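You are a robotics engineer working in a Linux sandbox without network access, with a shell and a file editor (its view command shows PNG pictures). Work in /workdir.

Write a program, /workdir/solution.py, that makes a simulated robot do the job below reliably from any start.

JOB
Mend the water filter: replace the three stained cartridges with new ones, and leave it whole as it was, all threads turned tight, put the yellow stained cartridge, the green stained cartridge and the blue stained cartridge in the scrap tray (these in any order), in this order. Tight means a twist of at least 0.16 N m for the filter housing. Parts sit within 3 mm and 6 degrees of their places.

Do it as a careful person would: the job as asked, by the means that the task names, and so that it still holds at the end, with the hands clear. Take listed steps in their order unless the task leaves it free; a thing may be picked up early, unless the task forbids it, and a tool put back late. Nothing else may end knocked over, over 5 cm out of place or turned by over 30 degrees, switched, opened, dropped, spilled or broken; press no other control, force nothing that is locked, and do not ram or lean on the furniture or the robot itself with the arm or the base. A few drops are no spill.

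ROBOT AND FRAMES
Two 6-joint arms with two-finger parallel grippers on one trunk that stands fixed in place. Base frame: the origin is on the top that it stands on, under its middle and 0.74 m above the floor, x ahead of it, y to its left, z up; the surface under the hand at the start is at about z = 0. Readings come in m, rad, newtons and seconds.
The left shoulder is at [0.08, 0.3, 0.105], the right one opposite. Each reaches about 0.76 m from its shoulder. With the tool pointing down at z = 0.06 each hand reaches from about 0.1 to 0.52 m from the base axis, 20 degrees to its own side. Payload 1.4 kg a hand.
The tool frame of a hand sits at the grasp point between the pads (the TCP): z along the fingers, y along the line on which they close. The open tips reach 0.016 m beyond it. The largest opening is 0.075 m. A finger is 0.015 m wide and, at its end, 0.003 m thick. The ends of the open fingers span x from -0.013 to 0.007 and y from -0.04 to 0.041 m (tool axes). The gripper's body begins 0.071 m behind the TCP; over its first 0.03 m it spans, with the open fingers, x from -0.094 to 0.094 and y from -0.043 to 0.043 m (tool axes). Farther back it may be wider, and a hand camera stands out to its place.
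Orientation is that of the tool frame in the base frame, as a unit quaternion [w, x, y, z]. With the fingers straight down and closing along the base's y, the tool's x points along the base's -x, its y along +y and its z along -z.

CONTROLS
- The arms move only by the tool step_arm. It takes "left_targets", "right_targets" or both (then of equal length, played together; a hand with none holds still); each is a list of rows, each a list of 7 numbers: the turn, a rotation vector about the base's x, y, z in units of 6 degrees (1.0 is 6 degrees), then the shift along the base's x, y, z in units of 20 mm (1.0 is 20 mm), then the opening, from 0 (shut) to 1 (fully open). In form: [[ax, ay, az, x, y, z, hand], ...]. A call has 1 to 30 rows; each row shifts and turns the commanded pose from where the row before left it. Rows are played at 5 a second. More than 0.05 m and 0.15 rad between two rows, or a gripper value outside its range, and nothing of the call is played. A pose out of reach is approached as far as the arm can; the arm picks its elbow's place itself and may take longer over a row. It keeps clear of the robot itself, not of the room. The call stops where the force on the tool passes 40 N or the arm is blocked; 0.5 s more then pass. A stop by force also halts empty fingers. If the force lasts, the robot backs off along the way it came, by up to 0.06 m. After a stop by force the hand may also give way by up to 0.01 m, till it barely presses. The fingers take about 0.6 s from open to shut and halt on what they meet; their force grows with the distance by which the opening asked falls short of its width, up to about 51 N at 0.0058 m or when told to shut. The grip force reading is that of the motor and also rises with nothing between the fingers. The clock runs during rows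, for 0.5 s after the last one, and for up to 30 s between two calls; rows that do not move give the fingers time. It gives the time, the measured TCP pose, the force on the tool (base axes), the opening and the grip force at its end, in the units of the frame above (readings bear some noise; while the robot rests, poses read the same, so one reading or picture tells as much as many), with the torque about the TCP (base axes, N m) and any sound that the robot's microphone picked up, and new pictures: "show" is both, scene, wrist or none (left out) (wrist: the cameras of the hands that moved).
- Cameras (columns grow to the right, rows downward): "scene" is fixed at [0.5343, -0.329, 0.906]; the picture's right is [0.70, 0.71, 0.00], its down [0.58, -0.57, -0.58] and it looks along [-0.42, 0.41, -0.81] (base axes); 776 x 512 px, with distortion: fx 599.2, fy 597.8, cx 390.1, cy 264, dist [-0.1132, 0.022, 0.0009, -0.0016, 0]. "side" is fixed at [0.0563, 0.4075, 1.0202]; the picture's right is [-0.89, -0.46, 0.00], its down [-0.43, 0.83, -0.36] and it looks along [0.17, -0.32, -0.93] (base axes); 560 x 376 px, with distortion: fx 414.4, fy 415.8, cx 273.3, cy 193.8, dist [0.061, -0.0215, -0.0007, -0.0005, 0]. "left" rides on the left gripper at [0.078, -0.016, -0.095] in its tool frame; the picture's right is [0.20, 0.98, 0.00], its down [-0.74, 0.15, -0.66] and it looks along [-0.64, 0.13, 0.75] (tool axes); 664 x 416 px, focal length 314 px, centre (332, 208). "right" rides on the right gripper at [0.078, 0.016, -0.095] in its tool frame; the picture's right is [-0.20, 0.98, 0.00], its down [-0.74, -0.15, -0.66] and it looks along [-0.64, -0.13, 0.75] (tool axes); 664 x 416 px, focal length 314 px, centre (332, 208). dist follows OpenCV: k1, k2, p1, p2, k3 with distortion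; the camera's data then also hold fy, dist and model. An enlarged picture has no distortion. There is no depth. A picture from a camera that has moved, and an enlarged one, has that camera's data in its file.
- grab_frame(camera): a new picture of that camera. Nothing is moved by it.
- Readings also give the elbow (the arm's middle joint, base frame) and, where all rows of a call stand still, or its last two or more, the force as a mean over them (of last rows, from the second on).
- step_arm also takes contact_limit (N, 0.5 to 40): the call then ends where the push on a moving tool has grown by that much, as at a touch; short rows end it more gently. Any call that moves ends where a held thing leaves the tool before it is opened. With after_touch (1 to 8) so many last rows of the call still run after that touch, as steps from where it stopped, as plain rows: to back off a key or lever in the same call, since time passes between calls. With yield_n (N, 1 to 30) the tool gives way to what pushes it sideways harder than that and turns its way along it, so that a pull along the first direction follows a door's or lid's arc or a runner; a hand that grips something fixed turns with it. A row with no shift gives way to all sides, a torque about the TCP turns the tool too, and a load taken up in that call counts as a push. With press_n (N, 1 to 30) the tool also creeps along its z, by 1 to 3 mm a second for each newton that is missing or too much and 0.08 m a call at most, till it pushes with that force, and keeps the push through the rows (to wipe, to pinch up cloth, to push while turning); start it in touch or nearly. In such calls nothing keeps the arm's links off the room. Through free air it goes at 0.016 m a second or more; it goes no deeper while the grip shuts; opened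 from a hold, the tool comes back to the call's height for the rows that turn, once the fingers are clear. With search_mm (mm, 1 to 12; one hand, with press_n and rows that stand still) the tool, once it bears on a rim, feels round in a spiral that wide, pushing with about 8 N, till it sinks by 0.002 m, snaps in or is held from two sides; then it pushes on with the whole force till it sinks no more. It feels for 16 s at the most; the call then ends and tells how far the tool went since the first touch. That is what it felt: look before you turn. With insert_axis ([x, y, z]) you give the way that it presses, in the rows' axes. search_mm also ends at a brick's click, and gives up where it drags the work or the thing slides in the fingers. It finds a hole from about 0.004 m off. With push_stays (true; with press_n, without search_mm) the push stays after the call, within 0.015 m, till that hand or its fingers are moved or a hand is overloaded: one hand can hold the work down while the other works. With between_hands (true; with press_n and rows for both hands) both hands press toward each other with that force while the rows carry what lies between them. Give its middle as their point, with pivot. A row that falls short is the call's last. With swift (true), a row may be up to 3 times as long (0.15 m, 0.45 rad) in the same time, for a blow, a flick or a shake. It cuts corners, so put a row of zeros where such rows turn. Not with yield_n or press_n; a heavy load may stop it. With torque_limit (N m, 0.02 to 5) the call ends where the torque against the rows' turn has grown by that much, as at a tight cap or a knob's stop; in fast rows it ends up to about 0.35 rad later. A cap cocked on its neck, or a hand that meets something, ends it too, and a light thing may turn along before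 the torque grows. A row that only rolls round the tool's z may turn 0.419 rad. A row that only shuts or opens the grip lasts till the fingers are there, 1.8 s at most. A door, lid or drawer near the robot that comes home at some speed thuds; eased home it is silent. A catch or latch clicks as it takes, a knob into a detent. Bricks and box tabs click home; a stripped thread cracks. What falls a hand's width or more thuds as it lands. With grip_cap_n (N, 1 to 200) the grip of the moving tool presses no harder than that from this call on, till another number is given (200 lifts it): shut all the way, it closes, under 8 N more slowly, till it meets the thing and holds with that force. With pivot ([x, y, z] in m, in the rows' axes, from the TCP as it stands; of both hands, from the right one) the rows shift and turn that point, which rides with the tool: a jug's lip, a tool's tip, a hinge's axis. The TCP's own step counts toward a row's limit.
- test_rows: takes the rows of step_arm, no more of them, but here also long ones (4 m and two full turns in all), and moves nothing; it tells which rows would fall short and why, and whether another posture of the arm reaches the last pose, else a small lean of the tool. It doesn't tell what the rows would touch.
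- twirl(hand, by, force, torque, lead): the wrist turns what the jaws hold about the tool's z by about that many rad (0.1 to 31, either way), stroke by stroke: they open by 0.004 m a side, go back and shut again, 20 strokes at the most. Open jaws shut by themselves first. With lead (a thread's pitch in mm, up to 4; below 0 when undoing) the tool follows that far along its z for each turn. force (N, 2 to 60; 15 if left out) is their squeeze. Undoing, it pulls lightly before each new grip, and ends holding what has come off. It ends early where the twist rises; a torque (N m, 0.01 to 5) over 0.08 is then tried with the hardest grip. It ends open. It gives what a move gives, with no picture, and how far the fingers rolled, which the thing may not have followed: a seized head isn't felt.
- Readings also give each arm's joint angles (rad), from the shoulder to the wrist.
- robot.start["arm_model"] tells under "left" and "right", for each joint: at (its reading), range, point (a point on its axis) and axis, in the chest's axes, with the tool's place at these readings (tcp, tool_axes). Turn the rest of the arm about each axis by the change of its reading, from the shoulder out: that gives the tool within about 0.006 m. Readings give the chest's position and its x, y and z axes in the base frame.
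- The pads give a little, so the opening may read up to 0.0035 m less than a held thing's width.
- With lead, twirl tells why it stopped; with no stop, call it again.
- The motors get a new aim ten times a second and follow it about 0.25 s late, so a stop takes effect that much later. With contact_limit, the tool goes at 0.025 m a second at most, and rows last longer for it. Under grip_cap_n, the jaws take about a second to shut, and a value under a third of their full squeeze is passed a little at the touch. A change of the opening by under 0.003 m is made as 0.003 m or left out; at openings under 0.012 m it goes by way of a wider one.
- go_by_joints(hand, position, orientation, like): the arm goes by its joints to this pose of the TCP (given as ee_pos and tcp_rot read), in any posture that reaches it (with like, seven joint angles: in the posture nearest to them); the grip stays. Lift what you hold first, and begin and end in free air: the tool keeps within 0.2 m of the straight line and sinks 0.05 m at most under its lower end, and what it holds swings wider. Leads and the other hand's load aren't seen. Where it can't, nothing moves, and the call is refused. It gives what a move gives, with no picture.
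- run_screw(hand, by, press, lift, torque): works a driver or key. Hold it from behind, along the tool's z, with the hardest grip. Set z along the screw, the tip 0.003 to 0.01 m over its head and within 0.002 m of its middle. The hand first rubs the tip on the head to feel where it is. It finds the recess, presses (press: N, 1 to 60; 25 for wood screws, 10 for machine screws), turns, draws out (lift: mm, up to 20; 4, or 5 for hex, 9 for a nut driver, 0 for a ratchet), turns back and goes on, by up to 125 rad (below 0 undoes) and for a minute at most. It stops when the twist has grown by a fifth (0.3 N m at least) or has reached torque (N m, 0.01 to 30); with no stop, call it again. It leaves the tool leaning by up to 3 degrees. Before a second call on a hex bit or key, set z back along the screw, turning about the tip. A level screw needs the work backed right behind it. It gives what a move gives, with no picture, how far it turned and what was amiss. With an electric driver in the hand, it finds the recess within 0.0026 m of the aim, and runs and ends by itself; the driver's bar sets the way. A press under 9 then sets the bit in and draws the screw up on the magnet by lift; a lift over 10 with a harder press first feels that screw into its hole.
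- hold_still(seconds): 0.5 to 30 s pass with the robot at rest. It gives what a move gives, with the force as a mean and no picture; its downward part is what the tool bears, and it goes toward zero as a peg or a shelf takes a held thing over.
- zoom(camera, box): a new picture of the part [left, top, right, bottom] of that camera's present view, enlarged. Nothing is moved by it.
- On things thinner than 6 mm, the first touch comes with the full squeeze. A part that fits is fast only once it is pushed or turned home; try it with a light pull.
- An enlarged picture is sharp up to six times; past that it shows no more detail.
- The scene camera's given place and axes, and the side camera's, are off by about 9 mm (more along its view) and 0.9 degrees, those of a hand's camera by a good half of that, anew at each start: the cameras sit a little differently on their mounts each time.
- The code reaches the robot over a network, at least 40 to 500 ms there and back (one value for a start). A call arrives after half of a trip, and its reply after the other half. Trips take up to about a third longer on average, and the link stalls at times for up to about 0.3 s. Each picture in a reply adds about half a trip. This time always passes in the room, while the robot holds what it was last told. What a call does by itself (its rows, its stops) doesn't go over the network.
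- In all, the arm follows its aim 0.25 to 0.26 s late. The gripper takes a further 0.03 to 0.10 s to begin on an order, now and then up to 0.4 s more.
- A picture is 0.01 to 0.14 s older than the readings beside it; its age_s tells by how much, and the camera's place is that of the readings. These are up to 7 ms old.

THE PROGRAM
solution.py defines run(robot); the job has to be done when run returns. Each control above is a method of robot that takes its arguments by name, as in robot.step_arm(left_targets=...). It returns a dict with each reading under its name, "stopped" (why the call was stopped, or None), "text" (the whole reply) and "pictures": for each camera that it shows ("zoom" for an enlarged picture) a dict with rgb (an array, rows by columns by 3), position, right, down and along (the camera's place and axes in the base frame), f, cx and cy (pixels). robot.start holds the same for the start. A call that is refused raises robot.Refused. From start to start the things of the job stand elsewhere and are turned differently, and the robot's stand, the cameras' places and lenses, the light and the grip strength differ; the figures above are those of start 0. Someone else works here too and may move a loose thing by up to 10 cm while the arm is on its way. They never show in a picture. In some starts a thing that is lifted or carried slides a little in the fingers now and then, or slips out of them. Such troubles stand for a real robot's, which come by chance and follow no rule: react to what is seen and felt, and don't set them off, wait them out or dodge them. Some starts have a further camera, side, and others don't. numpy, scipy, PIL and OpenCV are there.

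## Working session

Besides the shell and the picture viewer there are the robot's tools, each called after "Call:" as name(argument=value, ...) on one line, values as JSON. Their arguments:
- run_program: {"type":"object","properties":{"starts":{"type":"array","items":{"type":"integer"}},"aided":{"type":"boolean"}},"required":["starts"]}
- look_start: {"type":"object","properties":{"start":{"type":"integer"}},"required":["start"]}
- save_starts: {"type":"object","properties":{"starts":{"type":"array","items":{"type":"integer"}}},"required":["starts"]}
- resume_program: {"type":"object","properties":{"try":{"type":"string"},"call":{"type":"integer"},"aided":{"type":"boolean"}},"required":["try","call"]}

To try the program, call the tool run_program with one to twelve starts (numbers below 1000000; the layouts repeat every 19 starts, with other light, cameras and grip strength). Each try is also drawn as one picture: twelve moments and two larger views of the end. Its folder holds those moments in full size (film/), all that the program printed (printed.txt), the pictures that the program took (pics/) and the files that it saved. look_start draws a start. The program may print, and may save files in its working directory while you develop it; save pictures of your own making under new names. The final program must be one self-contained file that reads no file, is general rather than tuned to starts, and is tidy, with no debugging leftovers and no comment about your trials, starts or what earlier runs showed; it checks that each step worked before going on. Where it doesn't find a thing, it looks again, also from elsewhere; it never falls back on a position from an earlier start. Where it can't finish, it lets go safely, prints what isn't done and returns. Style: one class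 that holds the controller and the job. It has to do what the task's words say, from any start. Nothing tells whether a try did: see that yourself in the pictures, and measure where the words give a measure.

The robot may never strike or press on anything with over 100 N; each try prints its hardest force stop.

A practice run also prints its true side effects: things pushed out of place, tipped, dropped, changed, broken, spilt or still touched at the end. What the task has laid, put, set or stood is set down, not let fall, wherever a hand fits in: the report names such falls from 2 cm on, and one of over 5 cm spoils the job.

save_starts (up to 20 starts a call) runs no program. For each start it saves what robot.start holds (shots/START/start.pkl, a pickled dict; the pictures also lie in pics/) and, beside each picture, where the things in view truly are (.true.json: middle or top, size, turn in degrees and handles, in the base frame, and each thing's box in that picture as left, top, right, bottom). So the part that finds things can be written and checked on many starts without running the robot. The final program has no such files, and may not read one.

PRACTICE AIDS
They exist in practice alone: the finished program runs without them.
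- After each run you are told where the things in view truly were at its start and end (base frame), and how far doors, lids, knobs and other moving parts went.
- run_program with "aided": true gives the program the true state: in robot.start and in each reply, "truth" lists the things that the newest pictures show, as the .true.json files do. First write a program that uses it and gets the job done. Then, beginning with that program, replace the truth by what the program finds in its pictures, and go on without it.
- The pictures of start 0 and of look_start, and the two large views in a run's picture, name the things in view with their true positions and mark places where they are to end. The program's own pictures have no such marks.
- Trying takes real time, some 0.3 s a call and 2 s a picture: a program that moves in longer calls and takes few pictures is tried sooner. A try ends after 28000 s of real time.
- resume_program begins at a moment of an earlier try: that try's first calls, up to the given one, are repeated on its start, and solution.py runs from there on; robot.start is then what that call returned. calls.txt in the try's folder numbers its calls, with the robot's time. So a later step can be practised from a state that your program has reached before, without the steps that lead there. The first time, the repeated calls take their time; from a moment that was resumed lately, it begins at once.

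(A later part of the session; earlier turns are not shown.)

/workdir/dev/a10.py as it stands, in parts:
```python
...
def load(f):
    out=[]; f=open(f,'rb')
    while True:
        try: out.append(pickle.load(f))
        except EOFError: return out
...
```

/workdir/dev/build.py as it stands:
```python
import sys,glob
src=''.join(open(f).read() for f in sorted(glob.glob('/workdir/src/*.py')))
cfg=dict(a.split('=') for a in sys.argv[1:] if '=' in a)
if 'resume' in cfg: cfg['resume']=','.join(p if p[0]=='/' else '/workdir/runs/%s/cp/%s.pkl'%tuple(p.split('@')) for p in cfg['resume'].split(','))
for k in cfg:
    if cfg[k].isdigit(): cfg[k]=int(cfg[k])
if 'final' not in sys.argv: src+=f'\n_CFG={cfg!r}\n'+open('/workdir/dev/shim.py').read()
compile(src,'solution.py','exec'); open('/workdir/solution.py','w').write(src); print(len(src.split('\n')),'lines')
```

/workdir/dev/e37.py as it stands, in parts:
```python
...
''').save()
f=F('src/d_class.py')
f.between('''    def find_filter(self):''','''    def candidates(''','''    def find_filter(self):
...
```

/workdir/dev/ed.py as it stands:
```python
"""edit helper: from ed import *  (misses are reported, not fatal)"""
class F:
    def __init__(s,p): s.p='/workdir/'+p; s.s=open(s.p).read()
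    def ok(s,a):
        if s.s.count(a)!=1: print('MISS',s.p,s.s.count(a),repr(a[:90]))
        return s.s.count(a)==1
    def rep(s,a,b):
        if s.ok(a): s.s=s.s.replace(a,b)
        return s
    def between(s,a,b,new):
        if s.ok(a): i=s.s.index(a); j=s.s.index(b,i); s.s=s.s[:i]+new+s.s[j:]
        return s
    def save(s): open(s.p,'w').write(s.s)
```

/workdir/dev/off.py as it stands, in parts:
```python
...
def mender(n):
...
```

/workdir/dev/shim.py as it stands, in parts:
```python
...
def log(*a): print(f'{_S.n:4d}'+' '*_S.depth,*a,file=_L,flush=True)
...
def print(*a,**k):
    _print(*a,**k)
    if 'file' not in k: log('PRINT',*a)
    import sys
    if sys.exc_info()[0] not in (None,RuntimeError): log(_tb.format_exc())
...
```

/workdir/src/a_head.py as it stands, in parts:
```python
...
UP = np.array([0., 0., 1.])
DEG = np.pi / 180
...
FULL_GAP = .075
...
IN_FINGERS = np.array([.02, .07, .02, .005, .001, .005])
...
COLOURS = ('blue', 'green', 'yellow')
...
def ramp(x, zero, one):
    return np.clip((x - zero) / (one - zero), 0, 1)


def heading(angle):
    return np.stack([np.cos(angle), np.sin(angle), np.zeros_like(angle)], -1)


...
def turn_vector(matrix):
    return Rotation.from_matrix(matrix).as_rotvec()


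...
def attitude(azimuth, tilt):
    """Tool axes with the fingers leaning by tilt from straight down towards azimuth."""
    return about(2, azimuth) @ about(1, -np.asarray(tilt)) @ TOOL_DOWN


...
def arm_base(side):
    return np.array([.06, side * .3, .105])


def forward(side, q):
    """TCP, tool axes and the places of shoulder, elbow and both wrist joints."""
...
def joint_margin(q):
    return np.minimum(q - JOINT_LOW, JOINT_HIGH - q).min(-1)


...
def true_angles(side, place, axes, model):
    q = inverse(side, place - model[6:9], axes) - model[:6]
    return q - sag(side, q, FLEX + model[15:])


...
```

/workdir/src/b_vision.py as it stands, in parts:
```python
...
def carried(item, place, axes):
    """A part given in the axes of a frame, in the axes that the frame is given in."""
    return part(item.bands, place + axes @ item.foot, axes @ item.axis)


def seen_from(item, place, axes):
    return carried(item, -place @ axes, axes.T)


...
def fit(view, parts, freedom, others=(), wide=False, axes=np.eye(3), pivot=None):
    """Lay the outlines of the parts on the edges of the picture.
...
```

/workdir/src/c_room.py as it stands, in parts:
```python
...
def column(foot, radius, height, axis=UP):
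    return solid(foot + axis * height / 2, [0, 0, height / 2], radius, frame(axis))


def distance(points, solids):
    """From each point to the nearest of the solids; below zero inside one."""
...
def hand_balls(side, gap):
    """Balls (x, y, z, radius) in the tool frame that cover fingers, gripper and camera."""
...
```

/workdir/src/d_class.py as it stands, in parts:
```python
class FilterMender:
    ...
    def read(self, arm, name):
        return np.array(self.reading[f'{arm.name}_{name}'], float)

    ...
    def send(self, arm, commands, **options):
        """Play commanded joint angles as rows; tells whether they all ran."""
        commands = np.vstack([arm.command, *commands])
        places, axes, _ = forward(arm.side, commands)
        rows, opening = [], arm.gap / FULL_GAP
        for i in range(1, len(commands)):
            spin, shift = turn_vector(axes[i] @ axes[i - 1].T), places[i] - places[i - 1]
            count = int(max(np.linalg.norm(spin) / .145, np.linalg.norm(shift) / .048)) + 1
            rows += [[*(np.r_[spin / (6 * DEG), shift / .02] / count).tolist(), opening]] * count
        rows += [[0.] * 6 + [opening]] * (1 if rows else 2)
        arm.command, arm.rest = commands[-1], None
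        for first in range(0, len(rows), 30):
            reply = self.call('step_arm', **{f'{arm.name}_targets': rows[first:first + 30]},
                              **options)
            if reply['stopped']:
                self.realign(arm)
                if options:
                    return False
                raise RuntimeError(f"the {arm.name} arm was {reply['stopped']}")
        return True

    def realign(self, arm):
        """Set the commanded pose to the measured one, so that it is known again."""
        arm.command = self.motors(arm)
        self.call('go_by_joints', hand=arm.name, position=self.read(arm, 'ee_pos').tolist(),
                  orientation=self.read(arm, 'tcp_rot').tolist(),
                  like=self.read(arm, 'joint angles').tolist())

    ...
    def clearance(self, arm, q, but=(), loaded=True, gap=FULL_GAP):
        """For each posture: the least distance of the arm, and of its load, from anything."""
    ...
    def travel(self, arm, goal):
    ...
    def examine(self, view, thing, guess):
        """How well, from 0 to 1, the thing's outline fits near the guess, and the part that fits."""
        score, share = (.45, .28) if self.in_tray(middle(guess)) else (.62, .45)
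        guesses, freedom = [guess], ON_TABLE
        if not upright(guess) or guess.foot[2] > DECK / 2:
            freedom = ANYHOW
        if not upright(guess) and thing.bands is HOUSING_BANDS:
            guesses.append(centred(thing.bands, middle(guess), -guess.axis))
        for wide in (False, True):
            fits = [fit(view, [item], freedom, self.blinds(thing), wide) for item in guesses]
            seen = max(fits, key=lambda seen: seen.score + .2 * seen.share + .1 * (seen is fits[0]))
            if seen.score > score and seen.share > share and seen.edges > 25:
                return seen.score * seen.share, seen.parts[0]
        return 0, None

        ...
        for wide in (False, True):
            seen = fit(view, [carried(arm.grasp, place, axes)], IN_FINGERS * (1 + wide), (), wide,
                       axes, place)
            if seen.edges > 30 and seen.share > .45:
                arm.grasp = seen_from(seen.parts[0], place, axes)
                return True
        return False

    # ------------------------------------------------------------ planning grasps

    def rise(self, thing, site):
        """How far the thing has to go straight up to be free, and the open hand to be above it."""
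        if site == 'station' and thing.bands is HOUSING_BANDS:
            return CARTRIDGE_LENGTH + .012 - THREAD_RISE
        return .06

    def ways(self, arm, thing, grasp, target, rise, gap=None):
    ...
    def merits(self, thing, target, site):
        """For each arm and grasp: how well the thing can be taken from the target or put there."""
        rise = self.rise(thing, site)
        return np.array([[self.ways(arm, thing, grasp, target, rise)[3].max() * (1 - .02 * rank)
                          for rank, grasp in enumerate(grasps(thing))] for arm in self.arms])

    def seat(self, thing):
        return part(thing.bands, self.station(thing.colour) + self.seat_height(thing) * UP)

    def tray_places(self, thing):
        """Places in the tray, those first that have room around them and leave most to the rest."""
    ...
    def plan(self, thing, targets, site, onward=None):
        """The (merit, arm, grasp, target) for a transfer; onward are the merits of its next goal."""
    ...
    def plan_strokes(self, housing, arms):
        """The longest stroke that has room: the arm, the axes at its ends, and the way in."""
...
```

```bash
cd /workdir && for r in 022_start16 022_start2 022_start6 033_start29 033_start37 021_start10; do grep -B3 -A2 "out of reach" runs/$r/log.txt | cut -c1-150; echo; done; grep -E "^ ?42[01] " runs/033_start37/calls.txt | cut -c1-600
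```

```text
 397   !! step_arm None ['head pan, tilt: [0.052, 0.974]']
 398   !! step_arm None ['head pan, tilt: [0.052, 0.974]']
 398  = stroke True F=[4.6 0.5 4.5] M=[-3. -2. 87.] gap=57.2 gf=27
 399  !! step_arm None ["right hand out of reach, approached as far as the arm can: row 1 (row 1: the arm can't take that pose from this posture; shor
 400   !! step_arm None ['head pan, tilt: [0.052, 0.974]']
 400  line r [ 340.3 -162.4  139. ] e=[ 1.5  1.4 -1.1] er=[ 0.  -0.3  5.5] F=[3.8 2.4 1.7] M=[3. 7. 6.] gap=74.9 gf=0

 795    !! step_arm stopped in row 4 (left hand): the torque grew by the amount asked; the commanded pose is now the measured one ['stopped in row 4 (
 796   line l [375.1 175.5 137.6] e=[-0.6 -1.6  1.9] er=[ -0.3  -0.2 131.2] F=[-0.1 -0.2 -0.4] M=[12. 21. -8.] gap=57.1 gf=29
 801  = stroke False F=[ 2.5 -3.1  4.8] M=[-10.  -4.  68.] gap=57.1 gf=29
 802  !! step_arm None ["left hand out of reach, approached as far as the arm can: row 1 (row 1: the arm can't take that pose from this posture; short
 803  line l [375.1 175.5 139.5] e=[ 1.4  1.  -0.6] er=[0.2 0.6 4.7] F=[-4.2  2.6 -3.4] M=[-11.  -3.  -7.] gap=75.0 gf=0
 804  = grip F=[-5.4  4.9  0.6] M=[-30. -24. -14.] gap=56.9 gf=28

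 248    !! step_arm stopped in row 11 (left hand): the torque grew by the amount asked; the commanded pose is now the measured one ['stopped in row 11
 249   line l [407.3   9.3 137.9] e=[-0.7  0.6 -1.4] er=[ 0.3  0.8 32. ] F=[-0.2  0.4  0.5] M=[  1. -19.  -6.] gap=57.1 gf=29
 252  = stroke True F=[-4.4  1.1 -2. ] M=[ 7. -8. 59.] gap=56.9 gf=28
 253  !! step_arm None ["left hand out of reach, approached as far as the arm can: row 1 (row 1: the arm can't take that pose from this posture; short
 254  line l [407.3   9.3 139.9] e=[ 0.7 -1.1 -1. ] er=[ 0.6 -0.3  3.3] F=[ 5.1 -4.1  2.3] M=[ 6. 10. -9.] gap=74.9 gf=0
 255  line l [407.3   9.3 179.9] e=[ 3.2 -0.4  2.6] er=[ 0.4 -0.4  3.3] F=[-5.3  4.2 -4.9] M=[ -3. -10.   9.] gap=74.9 gf=0

 132   line l [175.1  -1.1 103.3] e=[ 0.1 -6.6  6.4] er=[-1.1 -0.3 -0.4] F=[0.4 1.6 5.2] M=[14. 13. -9.] gap=57.0 gf=20
 133   line l [175.1  -1.1  99.3] e=[  2.3 -12.2  10. ] er=[-2.4 -0.5  0.2] F=[-0.5  2.   6.1] M=[18. 14. -8.] gap=57.0 gf=20
 133   > release left rec part[175.   0.   0.] table
 134    !! step_arm None ["left hand out of reach, approached as far as the arm can: row 1 (row 1: the arm can't take that pose from this posture; sho
 135    line l [175.1  -1.1 165.3] e=[ 7.9  3.4 -5.2] er=[-1.8 -1.6 -0.2] F=[-2.   1.7 -2.6] M=[-6. -5.  7.] gap=74.9 gf=0
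 135    > seek left the housing of the blue station .

 419   line r [294.6  41.  155.1] e=[ 1.3  0.4 -8.1] er=[-0.3  0.2  0. ] F=[-1.   0.9 -4.3] M=[17.  0.  2.] gap=56.9 gf=38
 419 PRINT Setback: the housing of the green station is still on its thread.
 419 > free_hands
 420  !! step_arm None ["right hand out of reach, approached as far as the arm can: row 1 (row 1: the arm can't take that pose from this posture; shor
 421 ---- t=881 real=1358 cpu=36
 421 > unscrew the housing of the green station

1555      = the yellow stained cartridge tray seated False foot [235.4 183.7   5.2] tilt 0.1 TRUE [232. 187.  52.] tilt 0 yaw -167.0 d=[ 3.4 -3.3  0.7
1555     = the yellow stained cartridge tray seated False foot [235.4 183.7   5.2] tilt 0.1 TRUE [232. 187.  52.] tilt 0 yaw -167.0 d=[ 3.4 -3.3  0.7]
1555 ---- t=2949 real=4510 cpu=134
1556  !! step_arm None ['right hand out of reach, approached as far as the arm can: row 1 (row 1: joint 4 at its end (1 is at the shoulder); short by 
1557 travel r [ 153.1 -508.3  229.6] az -64 tilt 25 e=[ 50.6 650.1 -79.6] clr 85

420 879.0 s step_arm
421 881.0 s step_arm
```

```bash
cd /workdir/dev && cat > e38.py <<'EOF'
from ed import *
f=F('src/d_class.py')
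f.rep('''            if reply['stopped']:
                self.realign(arm)
                if options:
                    return False
                raise RuntimeError(f"the {arm.name} arm was {reply['stopped']}")
''','''            if reply['stopped'] or 'out of reach' in reply['text']:
                self.realign(arm)
                if reply['stopped'] and not options:
                    raise RuntimeError(f"the {arm.name} arm was {reply['stopped']}")
                return False
''')
f.between('''        for wide in (False, True):
            seen = fit(view, [carried(arm.grasp''','''    # ------------------------------------------------------------ planning grasps''','''        fits = []
        for slack in (1, 2, 3.5):
            fits.append(fit(view, [carried(arm.grasp, place, axes)], slack * IN_FINGERS, (),
                            slack > 1, axes, place))
            if fits[-1].edges > 30 and min(fits[-1].share, fits[-1].score) > .55:
                break
        seen = max(fits, key=lambda seen: seen.share + .5 * seen.score)
        if seen.edges > 30 and seen.share > .45:
            arm.grasp = seen_from(seen.parts[0], place, axes)

''')
f.save()
EOF
python e38.py; cat > h6.py <<'EOF'
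import re
out=[]; rng=np.random.default_rng(1)
for t in m.things: t.site=None
m.tray=None
arm=m.arms[1]; m.realign(arm)
def own(q):
    c=m.centre; m.centre=None; r=m.clearance(arm,q); m.centre=c; return r
for az,tilt,z in ((-100,10,.13),(-60,0,.12),(-30,20,.15),(-80,-20,.12),(-60,35,.14)):
    q0=true_angles(arm.side,arm_base(arm.side)*[1,1,0]+.22*heading(az*DEG)+z*UP,attitude(az*DEG,tilt*DEG),arm.model)
    if joint_margin(q0)<.05: continue
    for t in m.things: t.site='table'
    m.travel(arm,q0)
    for t in m.things: t.site=None
    n=0
    while n<45:
        a=az*DEG+rng.uniform(-.5,.5); p=arm_base(arm.side)*[1,1,0]+rng.uniform(.07,.2)*heading(a)+rng.uniform(.02,.2)*UP
        q1=true_angles(arm.side,p,attitude(a+rng.uniform(-np.pi,np.pi),rng.uniform(0,.9)),arm.model)
        if joint_margin(q1)<.05 or not -.02<own(q1[None])[0]<.012 : continue
        Q=arm.command+np.linspace(0,1,31)[:,None]**.6*(q1-arm.command)
        P,A,_=forward(arm.side,Q)
        rows=[[*(turn_vector(A[i]@A[i-1].T)/(6*DEG)).tolist(),*((P[i]-P[i-1])/.02).tolist(),1.] for i in range(1,31)]
        try: r=robot.test_rows(right_targets=rows)
        except robot.Refused as e: log('refused',e); continue
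        n+=1; out.append((Q,own(Q),r['text']))
_pk.dump((out,arm.model),open('selfcol.pkl','wb'))
EOF
cd .. && ls runs/033_start35/cp | sort -n | head -8 | tr '\n' ' '
```

```text
4.pkl 10.pkl 23.pkl 38.pkl 41.pkl 49.pkl 116.pkl 137.pkl 
```

```bash
cd /workdir && python dev/build.py resume=033_start35@49 hook=/workdir/dev/h6.py draw=0
```

```text
2032 lines
```

Call:
resume_program(try="033_start35", call=49, aided=true)

```text
start 35: the program ran to its end; ended at 131 s after 185 calls; force stops 0; side effects: none; picture: runs/035_start35/film.png
truly, at the start (base frame, m): filter cartridge middle [0.442, -0.309, 0.048], turned 11.0 degrees; filter cartridge middle [0.279, -0.364, 0.048], turned 22.0 degrees; filter cartridge middle [0.239, -0.214, 0.048], turned 28.0 degrees; filter housing middle [0.345, 0.037, 0.093], turned -90.0 degrees; filter housing middle [0.345, -0.058, 0.093], turned -90.0 degrees; filter housing middle [0.345, -0.153, 0.093], turned -90.0 degrees; stained cartridge middle [0.345, 0.037, 0.082], turned -90.0 degrees; stained cartridge middle [0.345, -0.058, 0.082], turned -90.0 degrees; stained cartridge middle [0.345, -0.153, 0.082], turned -90.0 degrees; filter scrap top [0.295, 0.215, 0.004], turned -90.0 degrees; leaflet middle [0.557, 0.245, 0.133], turned -84.0 degrees; scrap tray middle [0.295, 0.215, 0.02], turned -90.0 degrees; filter base middle [0.345, -0.085, 0.085], turned -90.0 degrees; limiter ring middle [0.205, -0.635, 0.005], turned -90.0 degrees; swivel spout middle [0.345, -0.713, 0.052], turned 0.0 degrees; spout rest middle [0.345, -0.713, 0.023], turned 0.0 degrees
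truly, at the end (base frame, m): filter cartridge middle [0.442, -0.309, 0.048], turned 11.0 degrees; filter cartridge middle [0.279, -0.364, 0.048], turned 22.0 degrees; filter cartridge middle [0.239, -0.214, 0.048], turned 28.0 degrees; filter housing middle [0.345, 0.037, 0.093], turned -90.0 degrees; filter housing middle [0.345, -0.058, 0.093], turned -90.0 degrees; filter housing middle [0.345, -0.153, 0.093], turned -90.0 degrees; stained cartridge middle [0.345, 0.037, 0.082], turned -90.0 degrees; stained cartridge middle [0.345, -0.058, 0.082], turned -90.0 degrees; stained cartridge middle [0.345, -0.153, 0.082], turned -90.0 degrees; filter scrap top [0.295, 0.215, 0.004], turned -90.0 degrees; limiter ring middle [0.205, -0.635, 0.005], turned -90.0 degrees; glide ring middle [0.205, -0.725, 0.004], turned -90.0 degrees; swivel spout middle [0.345, -0.713, 0.052], turned 0.0 degrees; spout rest middle [0.345, -0.713, 0.023], turned 0.0 degrees; foot ring middle [0.205, -0.825, 0.006], turned -90.0 degrees; scrap tray middle [0.295, 0.215, 0.02], turned -90.0 degrees
```

```bash
cd /workdir && cat > dev/t_self.py <<'EOF'
exec(open('/workdir/dev/off.py').read())
import re
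out,model=pickle.load(open('/workdir/runs/035_start35/selfcol.pkl','rb'))
print(len(out)); print([o[2][:260] for o in out[:3]])
side=-1
def parts(q):
    place,axes,joints=forward(side,q); balls=hand_balls(side,FULL_GAP)
    P=place+balls[:,:3]@axes.T; r=balls[:,3]
    base=distance(P,[column(arm_base(side)*[1,1,0],.05,.16)])-r
    up=joints[1]-joints[0]; off=P-joints[0]; al=np.clip(off@up/(up@up),0,1)[:,None]
    ua=np.linalg.norm(off-al*up,axis=1)-.04-r
    return base,ua,P
res=[]
for Q,c,text in out:
    m=re.search(r"row (\d+): the arm would meet the robot's body",text)
    if m:
        i=int(m.group(1)); b,u,P=parts(Q[i]); res.append((min(b.min(),u.min()),b.min(),b.argmin(),u.min(),u.argmin(),P[b.argmin(),2]))
    else:
        b,u,P=parts(Q[-1]); 
        if 'short' not in text and min(b.min(),u.min())<0: print('ok  ',round(b.min()*1e3),b.argmin(),round(u.min()*1e3),u.argmin(),round(P[b.argmin(),2]*1e3),end=' | ')
print()
for r in sorted(res)[::-1][:60]: print('hit',round(r[1]*1e3),r[2],round(r[3]*1e3),r[4],round(r[5]*1e3),end=' | ')
print(len(res))
EOF
python dev/t_self.py
```

```text
180
['every row is in reach', 'every row is in reach', 'every row is in reach']
ok   19 6 -5 14 176 | ok   0 14 0 14 185 | ok   -15 14 -1 14 142 | ok   1 14 -5 14 85 | ok   -4 14 14 14 163 | ok   -7 14 -14 14 114 | ok   0 6 -3 6 116 | ok   -8 7 8 7 156 | ok   -3 12 13 12 167 | ok   -2 6 19 6 176 | ok   -18 14 -8 14 167 | ok   -17 14 -18 14 132 | ok   -9 14 11 14 166 | ok   -16 14 4 14 169 | ok   5 14 -13 14 190 | ok   -15 14 -5 14 170 | ok   39 5 -4 14 167 | ok   -1 14 -12 14 184 | ok   2 7 -2 7 123 | ok   -1 14 -2 14 119 | ok   0 14 -5 14 82 | ok   -3 14 -6 14 77 | ok   -7 14 13 14 164 | ok   -4 6 9 2 164 | ok   -15 14 -3 14 162 | ok   34 7 -11 14 182 | ok   -14 7 -20 7 118 | ok   -14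 14 -15 14 171 | ok   4 7 -5 7 101 | ok   -17 14 -16 14 136 | ok   -23 14 -5 14 149 | ok   -16 6 2 14 154 | ok   -4 14 -12 14 181 | ok   -13 14 -6 14 171 | ok   -3 6 6 4 159 | ok   -12 14 8 14 173 | ok   -4 15 -2 14 156 | ok   -10 14 7 14 170 | ok   -4 6 -3 6 138 | ok   3 15 -5 15 95 | ok   -7 14 -2 14 141 | ok   -3 14 16 14 181 | ok   -7 14 17 14 172 | ok   -1 14 -1 14 184 | ok   -15 14 5 14 165 | ok   -11 14 1 14 170 | ok   -15 14 -1 14 170 | ok   -1 7 11 7 153 | 
hit 24 6 20 6 128 | hit 28 6 19 6 106 | hit 26 7 19 7 121 | hit 23 7 17 7 124 | hit 21 6 16 6 131 | hit 25 6 15 6 108 | hit 21 14 12 14 101 | hit 21 6 12 6 106 | hit 20 6 12 6 117 | hit 20 7 11 7 109 | hit 9 14 20 14 167 | hit 16 14 8 14 121 | hit 8 14 10 14 126 | hit 16 6 7 6 116 | hit 13 7 6 7 117 | hit 12 14 6 14 129 | hit 6 10 6 8 141 | hit 13 7 6 7 122 | hit 15 7 6 7 109 | hit 10 6 5 8 131 | hit 11 14 5 14 127 | hit 5 14 10 14 136 | hit 13 7 5 7 121 | hit 10 14 4 14 131 | hit 13 7 4 7 103 | hit 13 6 4 6 109 | hit 8 6 4 6 126 | hit 9 14 4 14 127 | hit 12 7 3 7 98 | hit 7 14 3 14 131 | hit 12 6 3 6 111 | hit 3 11 5 9 148 | hit 11 6 2 6 113 | hit 6 14 2 14 131 | hit 5 10 2 8 142 | hit 6 6 2 6 106 | hit 1 14 3 14 141 | hit 4 14 1 14 135 | hit 4 7 0 5 136 | hit 0 6 3 2 173 | hit 5 6 0 4 136 | hit 6 6 -1 8 127 | hit -1 14 -1 14 138 | hit -1 14 0 14 139 | hit -1 4 2 0 156 | hit -2 6 2 4 154 | hit -2 5 3 3 153 | hit 4 14 -3 14 110 | hit 2 14 -3 14 128 | hit -4 11 5 9 161 | hit -4 7 0 1 173 | hit -4 14 1 14 145 | hit 2 14 -6 14 117 | hit -6 7 0 3 160 | hit -7 14 7 7 156 | hit -7 14 -5 14 148 | hit -8 14 0 14 134 | hit -6 14 -8 14 129 | hit -8 14 -8 14 123 | hit -10 14 3 7 154 | 64
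```

```bash
cd /workdir/dev && cat > e39.py <<'EOF'
from ed import *
f=F('src/d_class.py')
f.between('''        upper = joints[..., 1:2, :] - joints[..., :1, :]''','''        forearm = distance(''','''        upper, offset = joints[..., 1:2, :] - joints[..., :1, :], points - joints[..., :1, :]
        along = np.clip((offset * upper).sum(-1) / (upper * upper).sum(-1), 0, 1)
        girth = .04 + .021 * ramp(along, .3, .12)
        upper_arm = np.linalg.norm(offset - along[..., None] * upper, axis=-1) - girth
        table = points[..., 2] + .008 * (np.arange(len(balls)) < 2)
        nearest = np.min([distance(points, solids), table, upper_arm], 0)
''').save()
EOF
python e39.py; cd ..; cat > dev/t_merit.py <<'EOF'
exec(open('/workdir/dev/off.py').read())
for n in range(19):
    m=mender(n); out=[]
    for c in COLOURS:
        h,s,nw=m.housings[c],m.stained[c],m.new[c]
        st=m.plan_strokes(h,m.arms)
        a=m.merits(h,h,'station').max(); keep=h.site; h.site=None
        b=m.merits(s,s,'station').max(); s.site=None
        p=m.plan(nw,[m.seat(nw)],'station')[0]
        h.site=s.site=keep
        out.append(f'{c[0]} turn {st.value:.2f} h {a:.2f} s {b:.2f} n {p:.2f}')
    t=m.stained['blue']; tp=m.tray_places(t)
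    print(n,' | '.join(out),'tray',np.round([m.merits(t,x,'tray').max() for x in tp[:3]],2),flush=True)
EOF
python dev/t_merit.py
```

```text
0 b turn 1.63 h 0.64 s 0.52 n 0.53 | g turn 2.46 h 0.63 s 0.81 n 0.71 | y turn 2.46 h 0.63 s 0.94 n 0.95 tray [0.92 0.95 0.99]
1 b turn 1.34 h 0.62 s 0.51 n 0.53 | g turn 2.35 h 0.64 s 0.80 n 0.54 | y turn 2.46 h 0.64 s 0.93 n 0.00 tray [0.98 0.98 0.98]
2 b turn 1.34 h 0.62 s 0.51 n 0.25 | g turn 2.35 h 0.64 s 0.80 n 0.82 | y turn 2.46 h 0.64 s 0.93 n 0.58 tray [0.98 0.98 0.98]
3 b turn 1.56 h 0.61 s 0.53 n 0.20 | g turn 2.46 h 0.64 s 0.84 n 0.86 | y turn 2.46 h 0.64 s 0.96 n 0.98 tray [0.9  0.92 0.95]
4 b turn 1.56 h 0.61 s 0.53 n 0.29 | g turn 2.46 h 0.64 s 0.84 n 0.86 | y turn 2.46 h 0.64 s 0.96 n 0.98 tray [0.9  0.92 0.95]
5 b turn 1.34 h 0.62 s 0.51 n 0.25 | g turn 2.35 h 0.64 s 0.80 n 0.56 | y turn 2.46 h 0.64 s 0.93 n 0.95 tray [0.98 0.98 0.98]
6 b turn 1.34 h 0.62 s 0.51 n 0.25 | g turn 2.35 h 0.64 s 0.80 n 0.82 | y turn 2.46 h 0.64 s 0.93 n 0.95 tray [0.98 0.98 0.98]
7 b turn 1.56 h 0.64 s 0.50 n 0.51 | g turn 2.46 h 0.62 s 0.78 n 0.57 | y turn 2.46 h 0.62 s 0.89 n 0.83 tray [0.99 0.98 0.98]
8 b turn 1.39 h 0.60 s 0.53 n 0.29 | g turn 2.25 h 0.64 s 0.83 n 0.69 | y turn 2.46 h 0.63 s 0.98 n 0.96 tray [0.89 0.92 0.93]
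9 b turn 1.34 h 0.62 s 0.51 n 0.25 | g turn 2.35 h 0.64 s 0.80 n 0.82 | y turn 2.46 h 0.64 s 0.93 n 0.95 tray [0.98 0.98 0.98]
10 b turn 1.39 h 0.59 s 0.30 n 0.31 | g turn 2.46 h 0.64 s 0.84 n 0.29 | y turn 2.46 h 0.64 s 0.99 n 1.01 tray [0.92 0.92 0.97]
11 b turn 1.34 h 0.62 s 0.51 n 0.53 | g turn 2.35 h 0.64 s 0.80 n 0.82 | y turn 2.46 h 0.64 s 0.93 n 0.59 tray [0.98 0.98 0.98]
12 b turn 1.56 h 0.61 s 0.53 n 0.30 | g turn 2.46 h 0.64 s 0.84 n 0.86 | y turn 2.46 h 0.64 s 0.96 n 0.95 tray [0.9  0.92 0.95]
13 b turn 1.39 h 0.60 s 0.53 n 0.29 | g turn 2.25 h 0.64 s 0.83 n 0.85 | y turn 2.46 h 0.63 s 0.98 n 1.00 tray [0.89 0.92 0.93]
14 b turn 1.84 h 0.64 s 0.49 n 0.30 | g turn 2.46 h 0.63 s 0.78 n 0.79 | y turn 2.46 h 0.60 s 0.88 n 0.89 tray [1.   0.99 0.99]
15 b turn 1.34 h 0.62 s 0.51 n 0.25 | g turn 2.35 h 0.64 s 0.80 n 0.52 | y turn 2.46 h 0.64 s 0.93 n 0.95 tray [0.98 0.98 0.98]
16 b turn 1.39 h 0.59 s 0.30 n 0.31 | g turn 2.46 h 0.64 s 0.82 n 0.84 | y turn 2.46 h 0.64 s 0.99 n 0.75 tray [0.92 0.92 0.97]
17 b turn 1.34 h 0.62 s 0.51 n 0.53 | g turn 2.35 h 0.64 s 0.80 n 0.52 | y turn 2.46 h 0.64 s 0.93 n 0.93 tray [0.98 0.98 0.98]
18 b turn 1.85 h 0.63 s 0.53 n 0.30 | g turn 2.42 h 0.64 s 0.85 n 0.58 | y turn 2.46 h 0.64 s 0.97 n 0.48 tray [0.63 0.89 0.88]
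```

```bash
cd /workdir && cp -r src dev/src_036
python dev/build.py noside=1
```

```text
2032 lines
```

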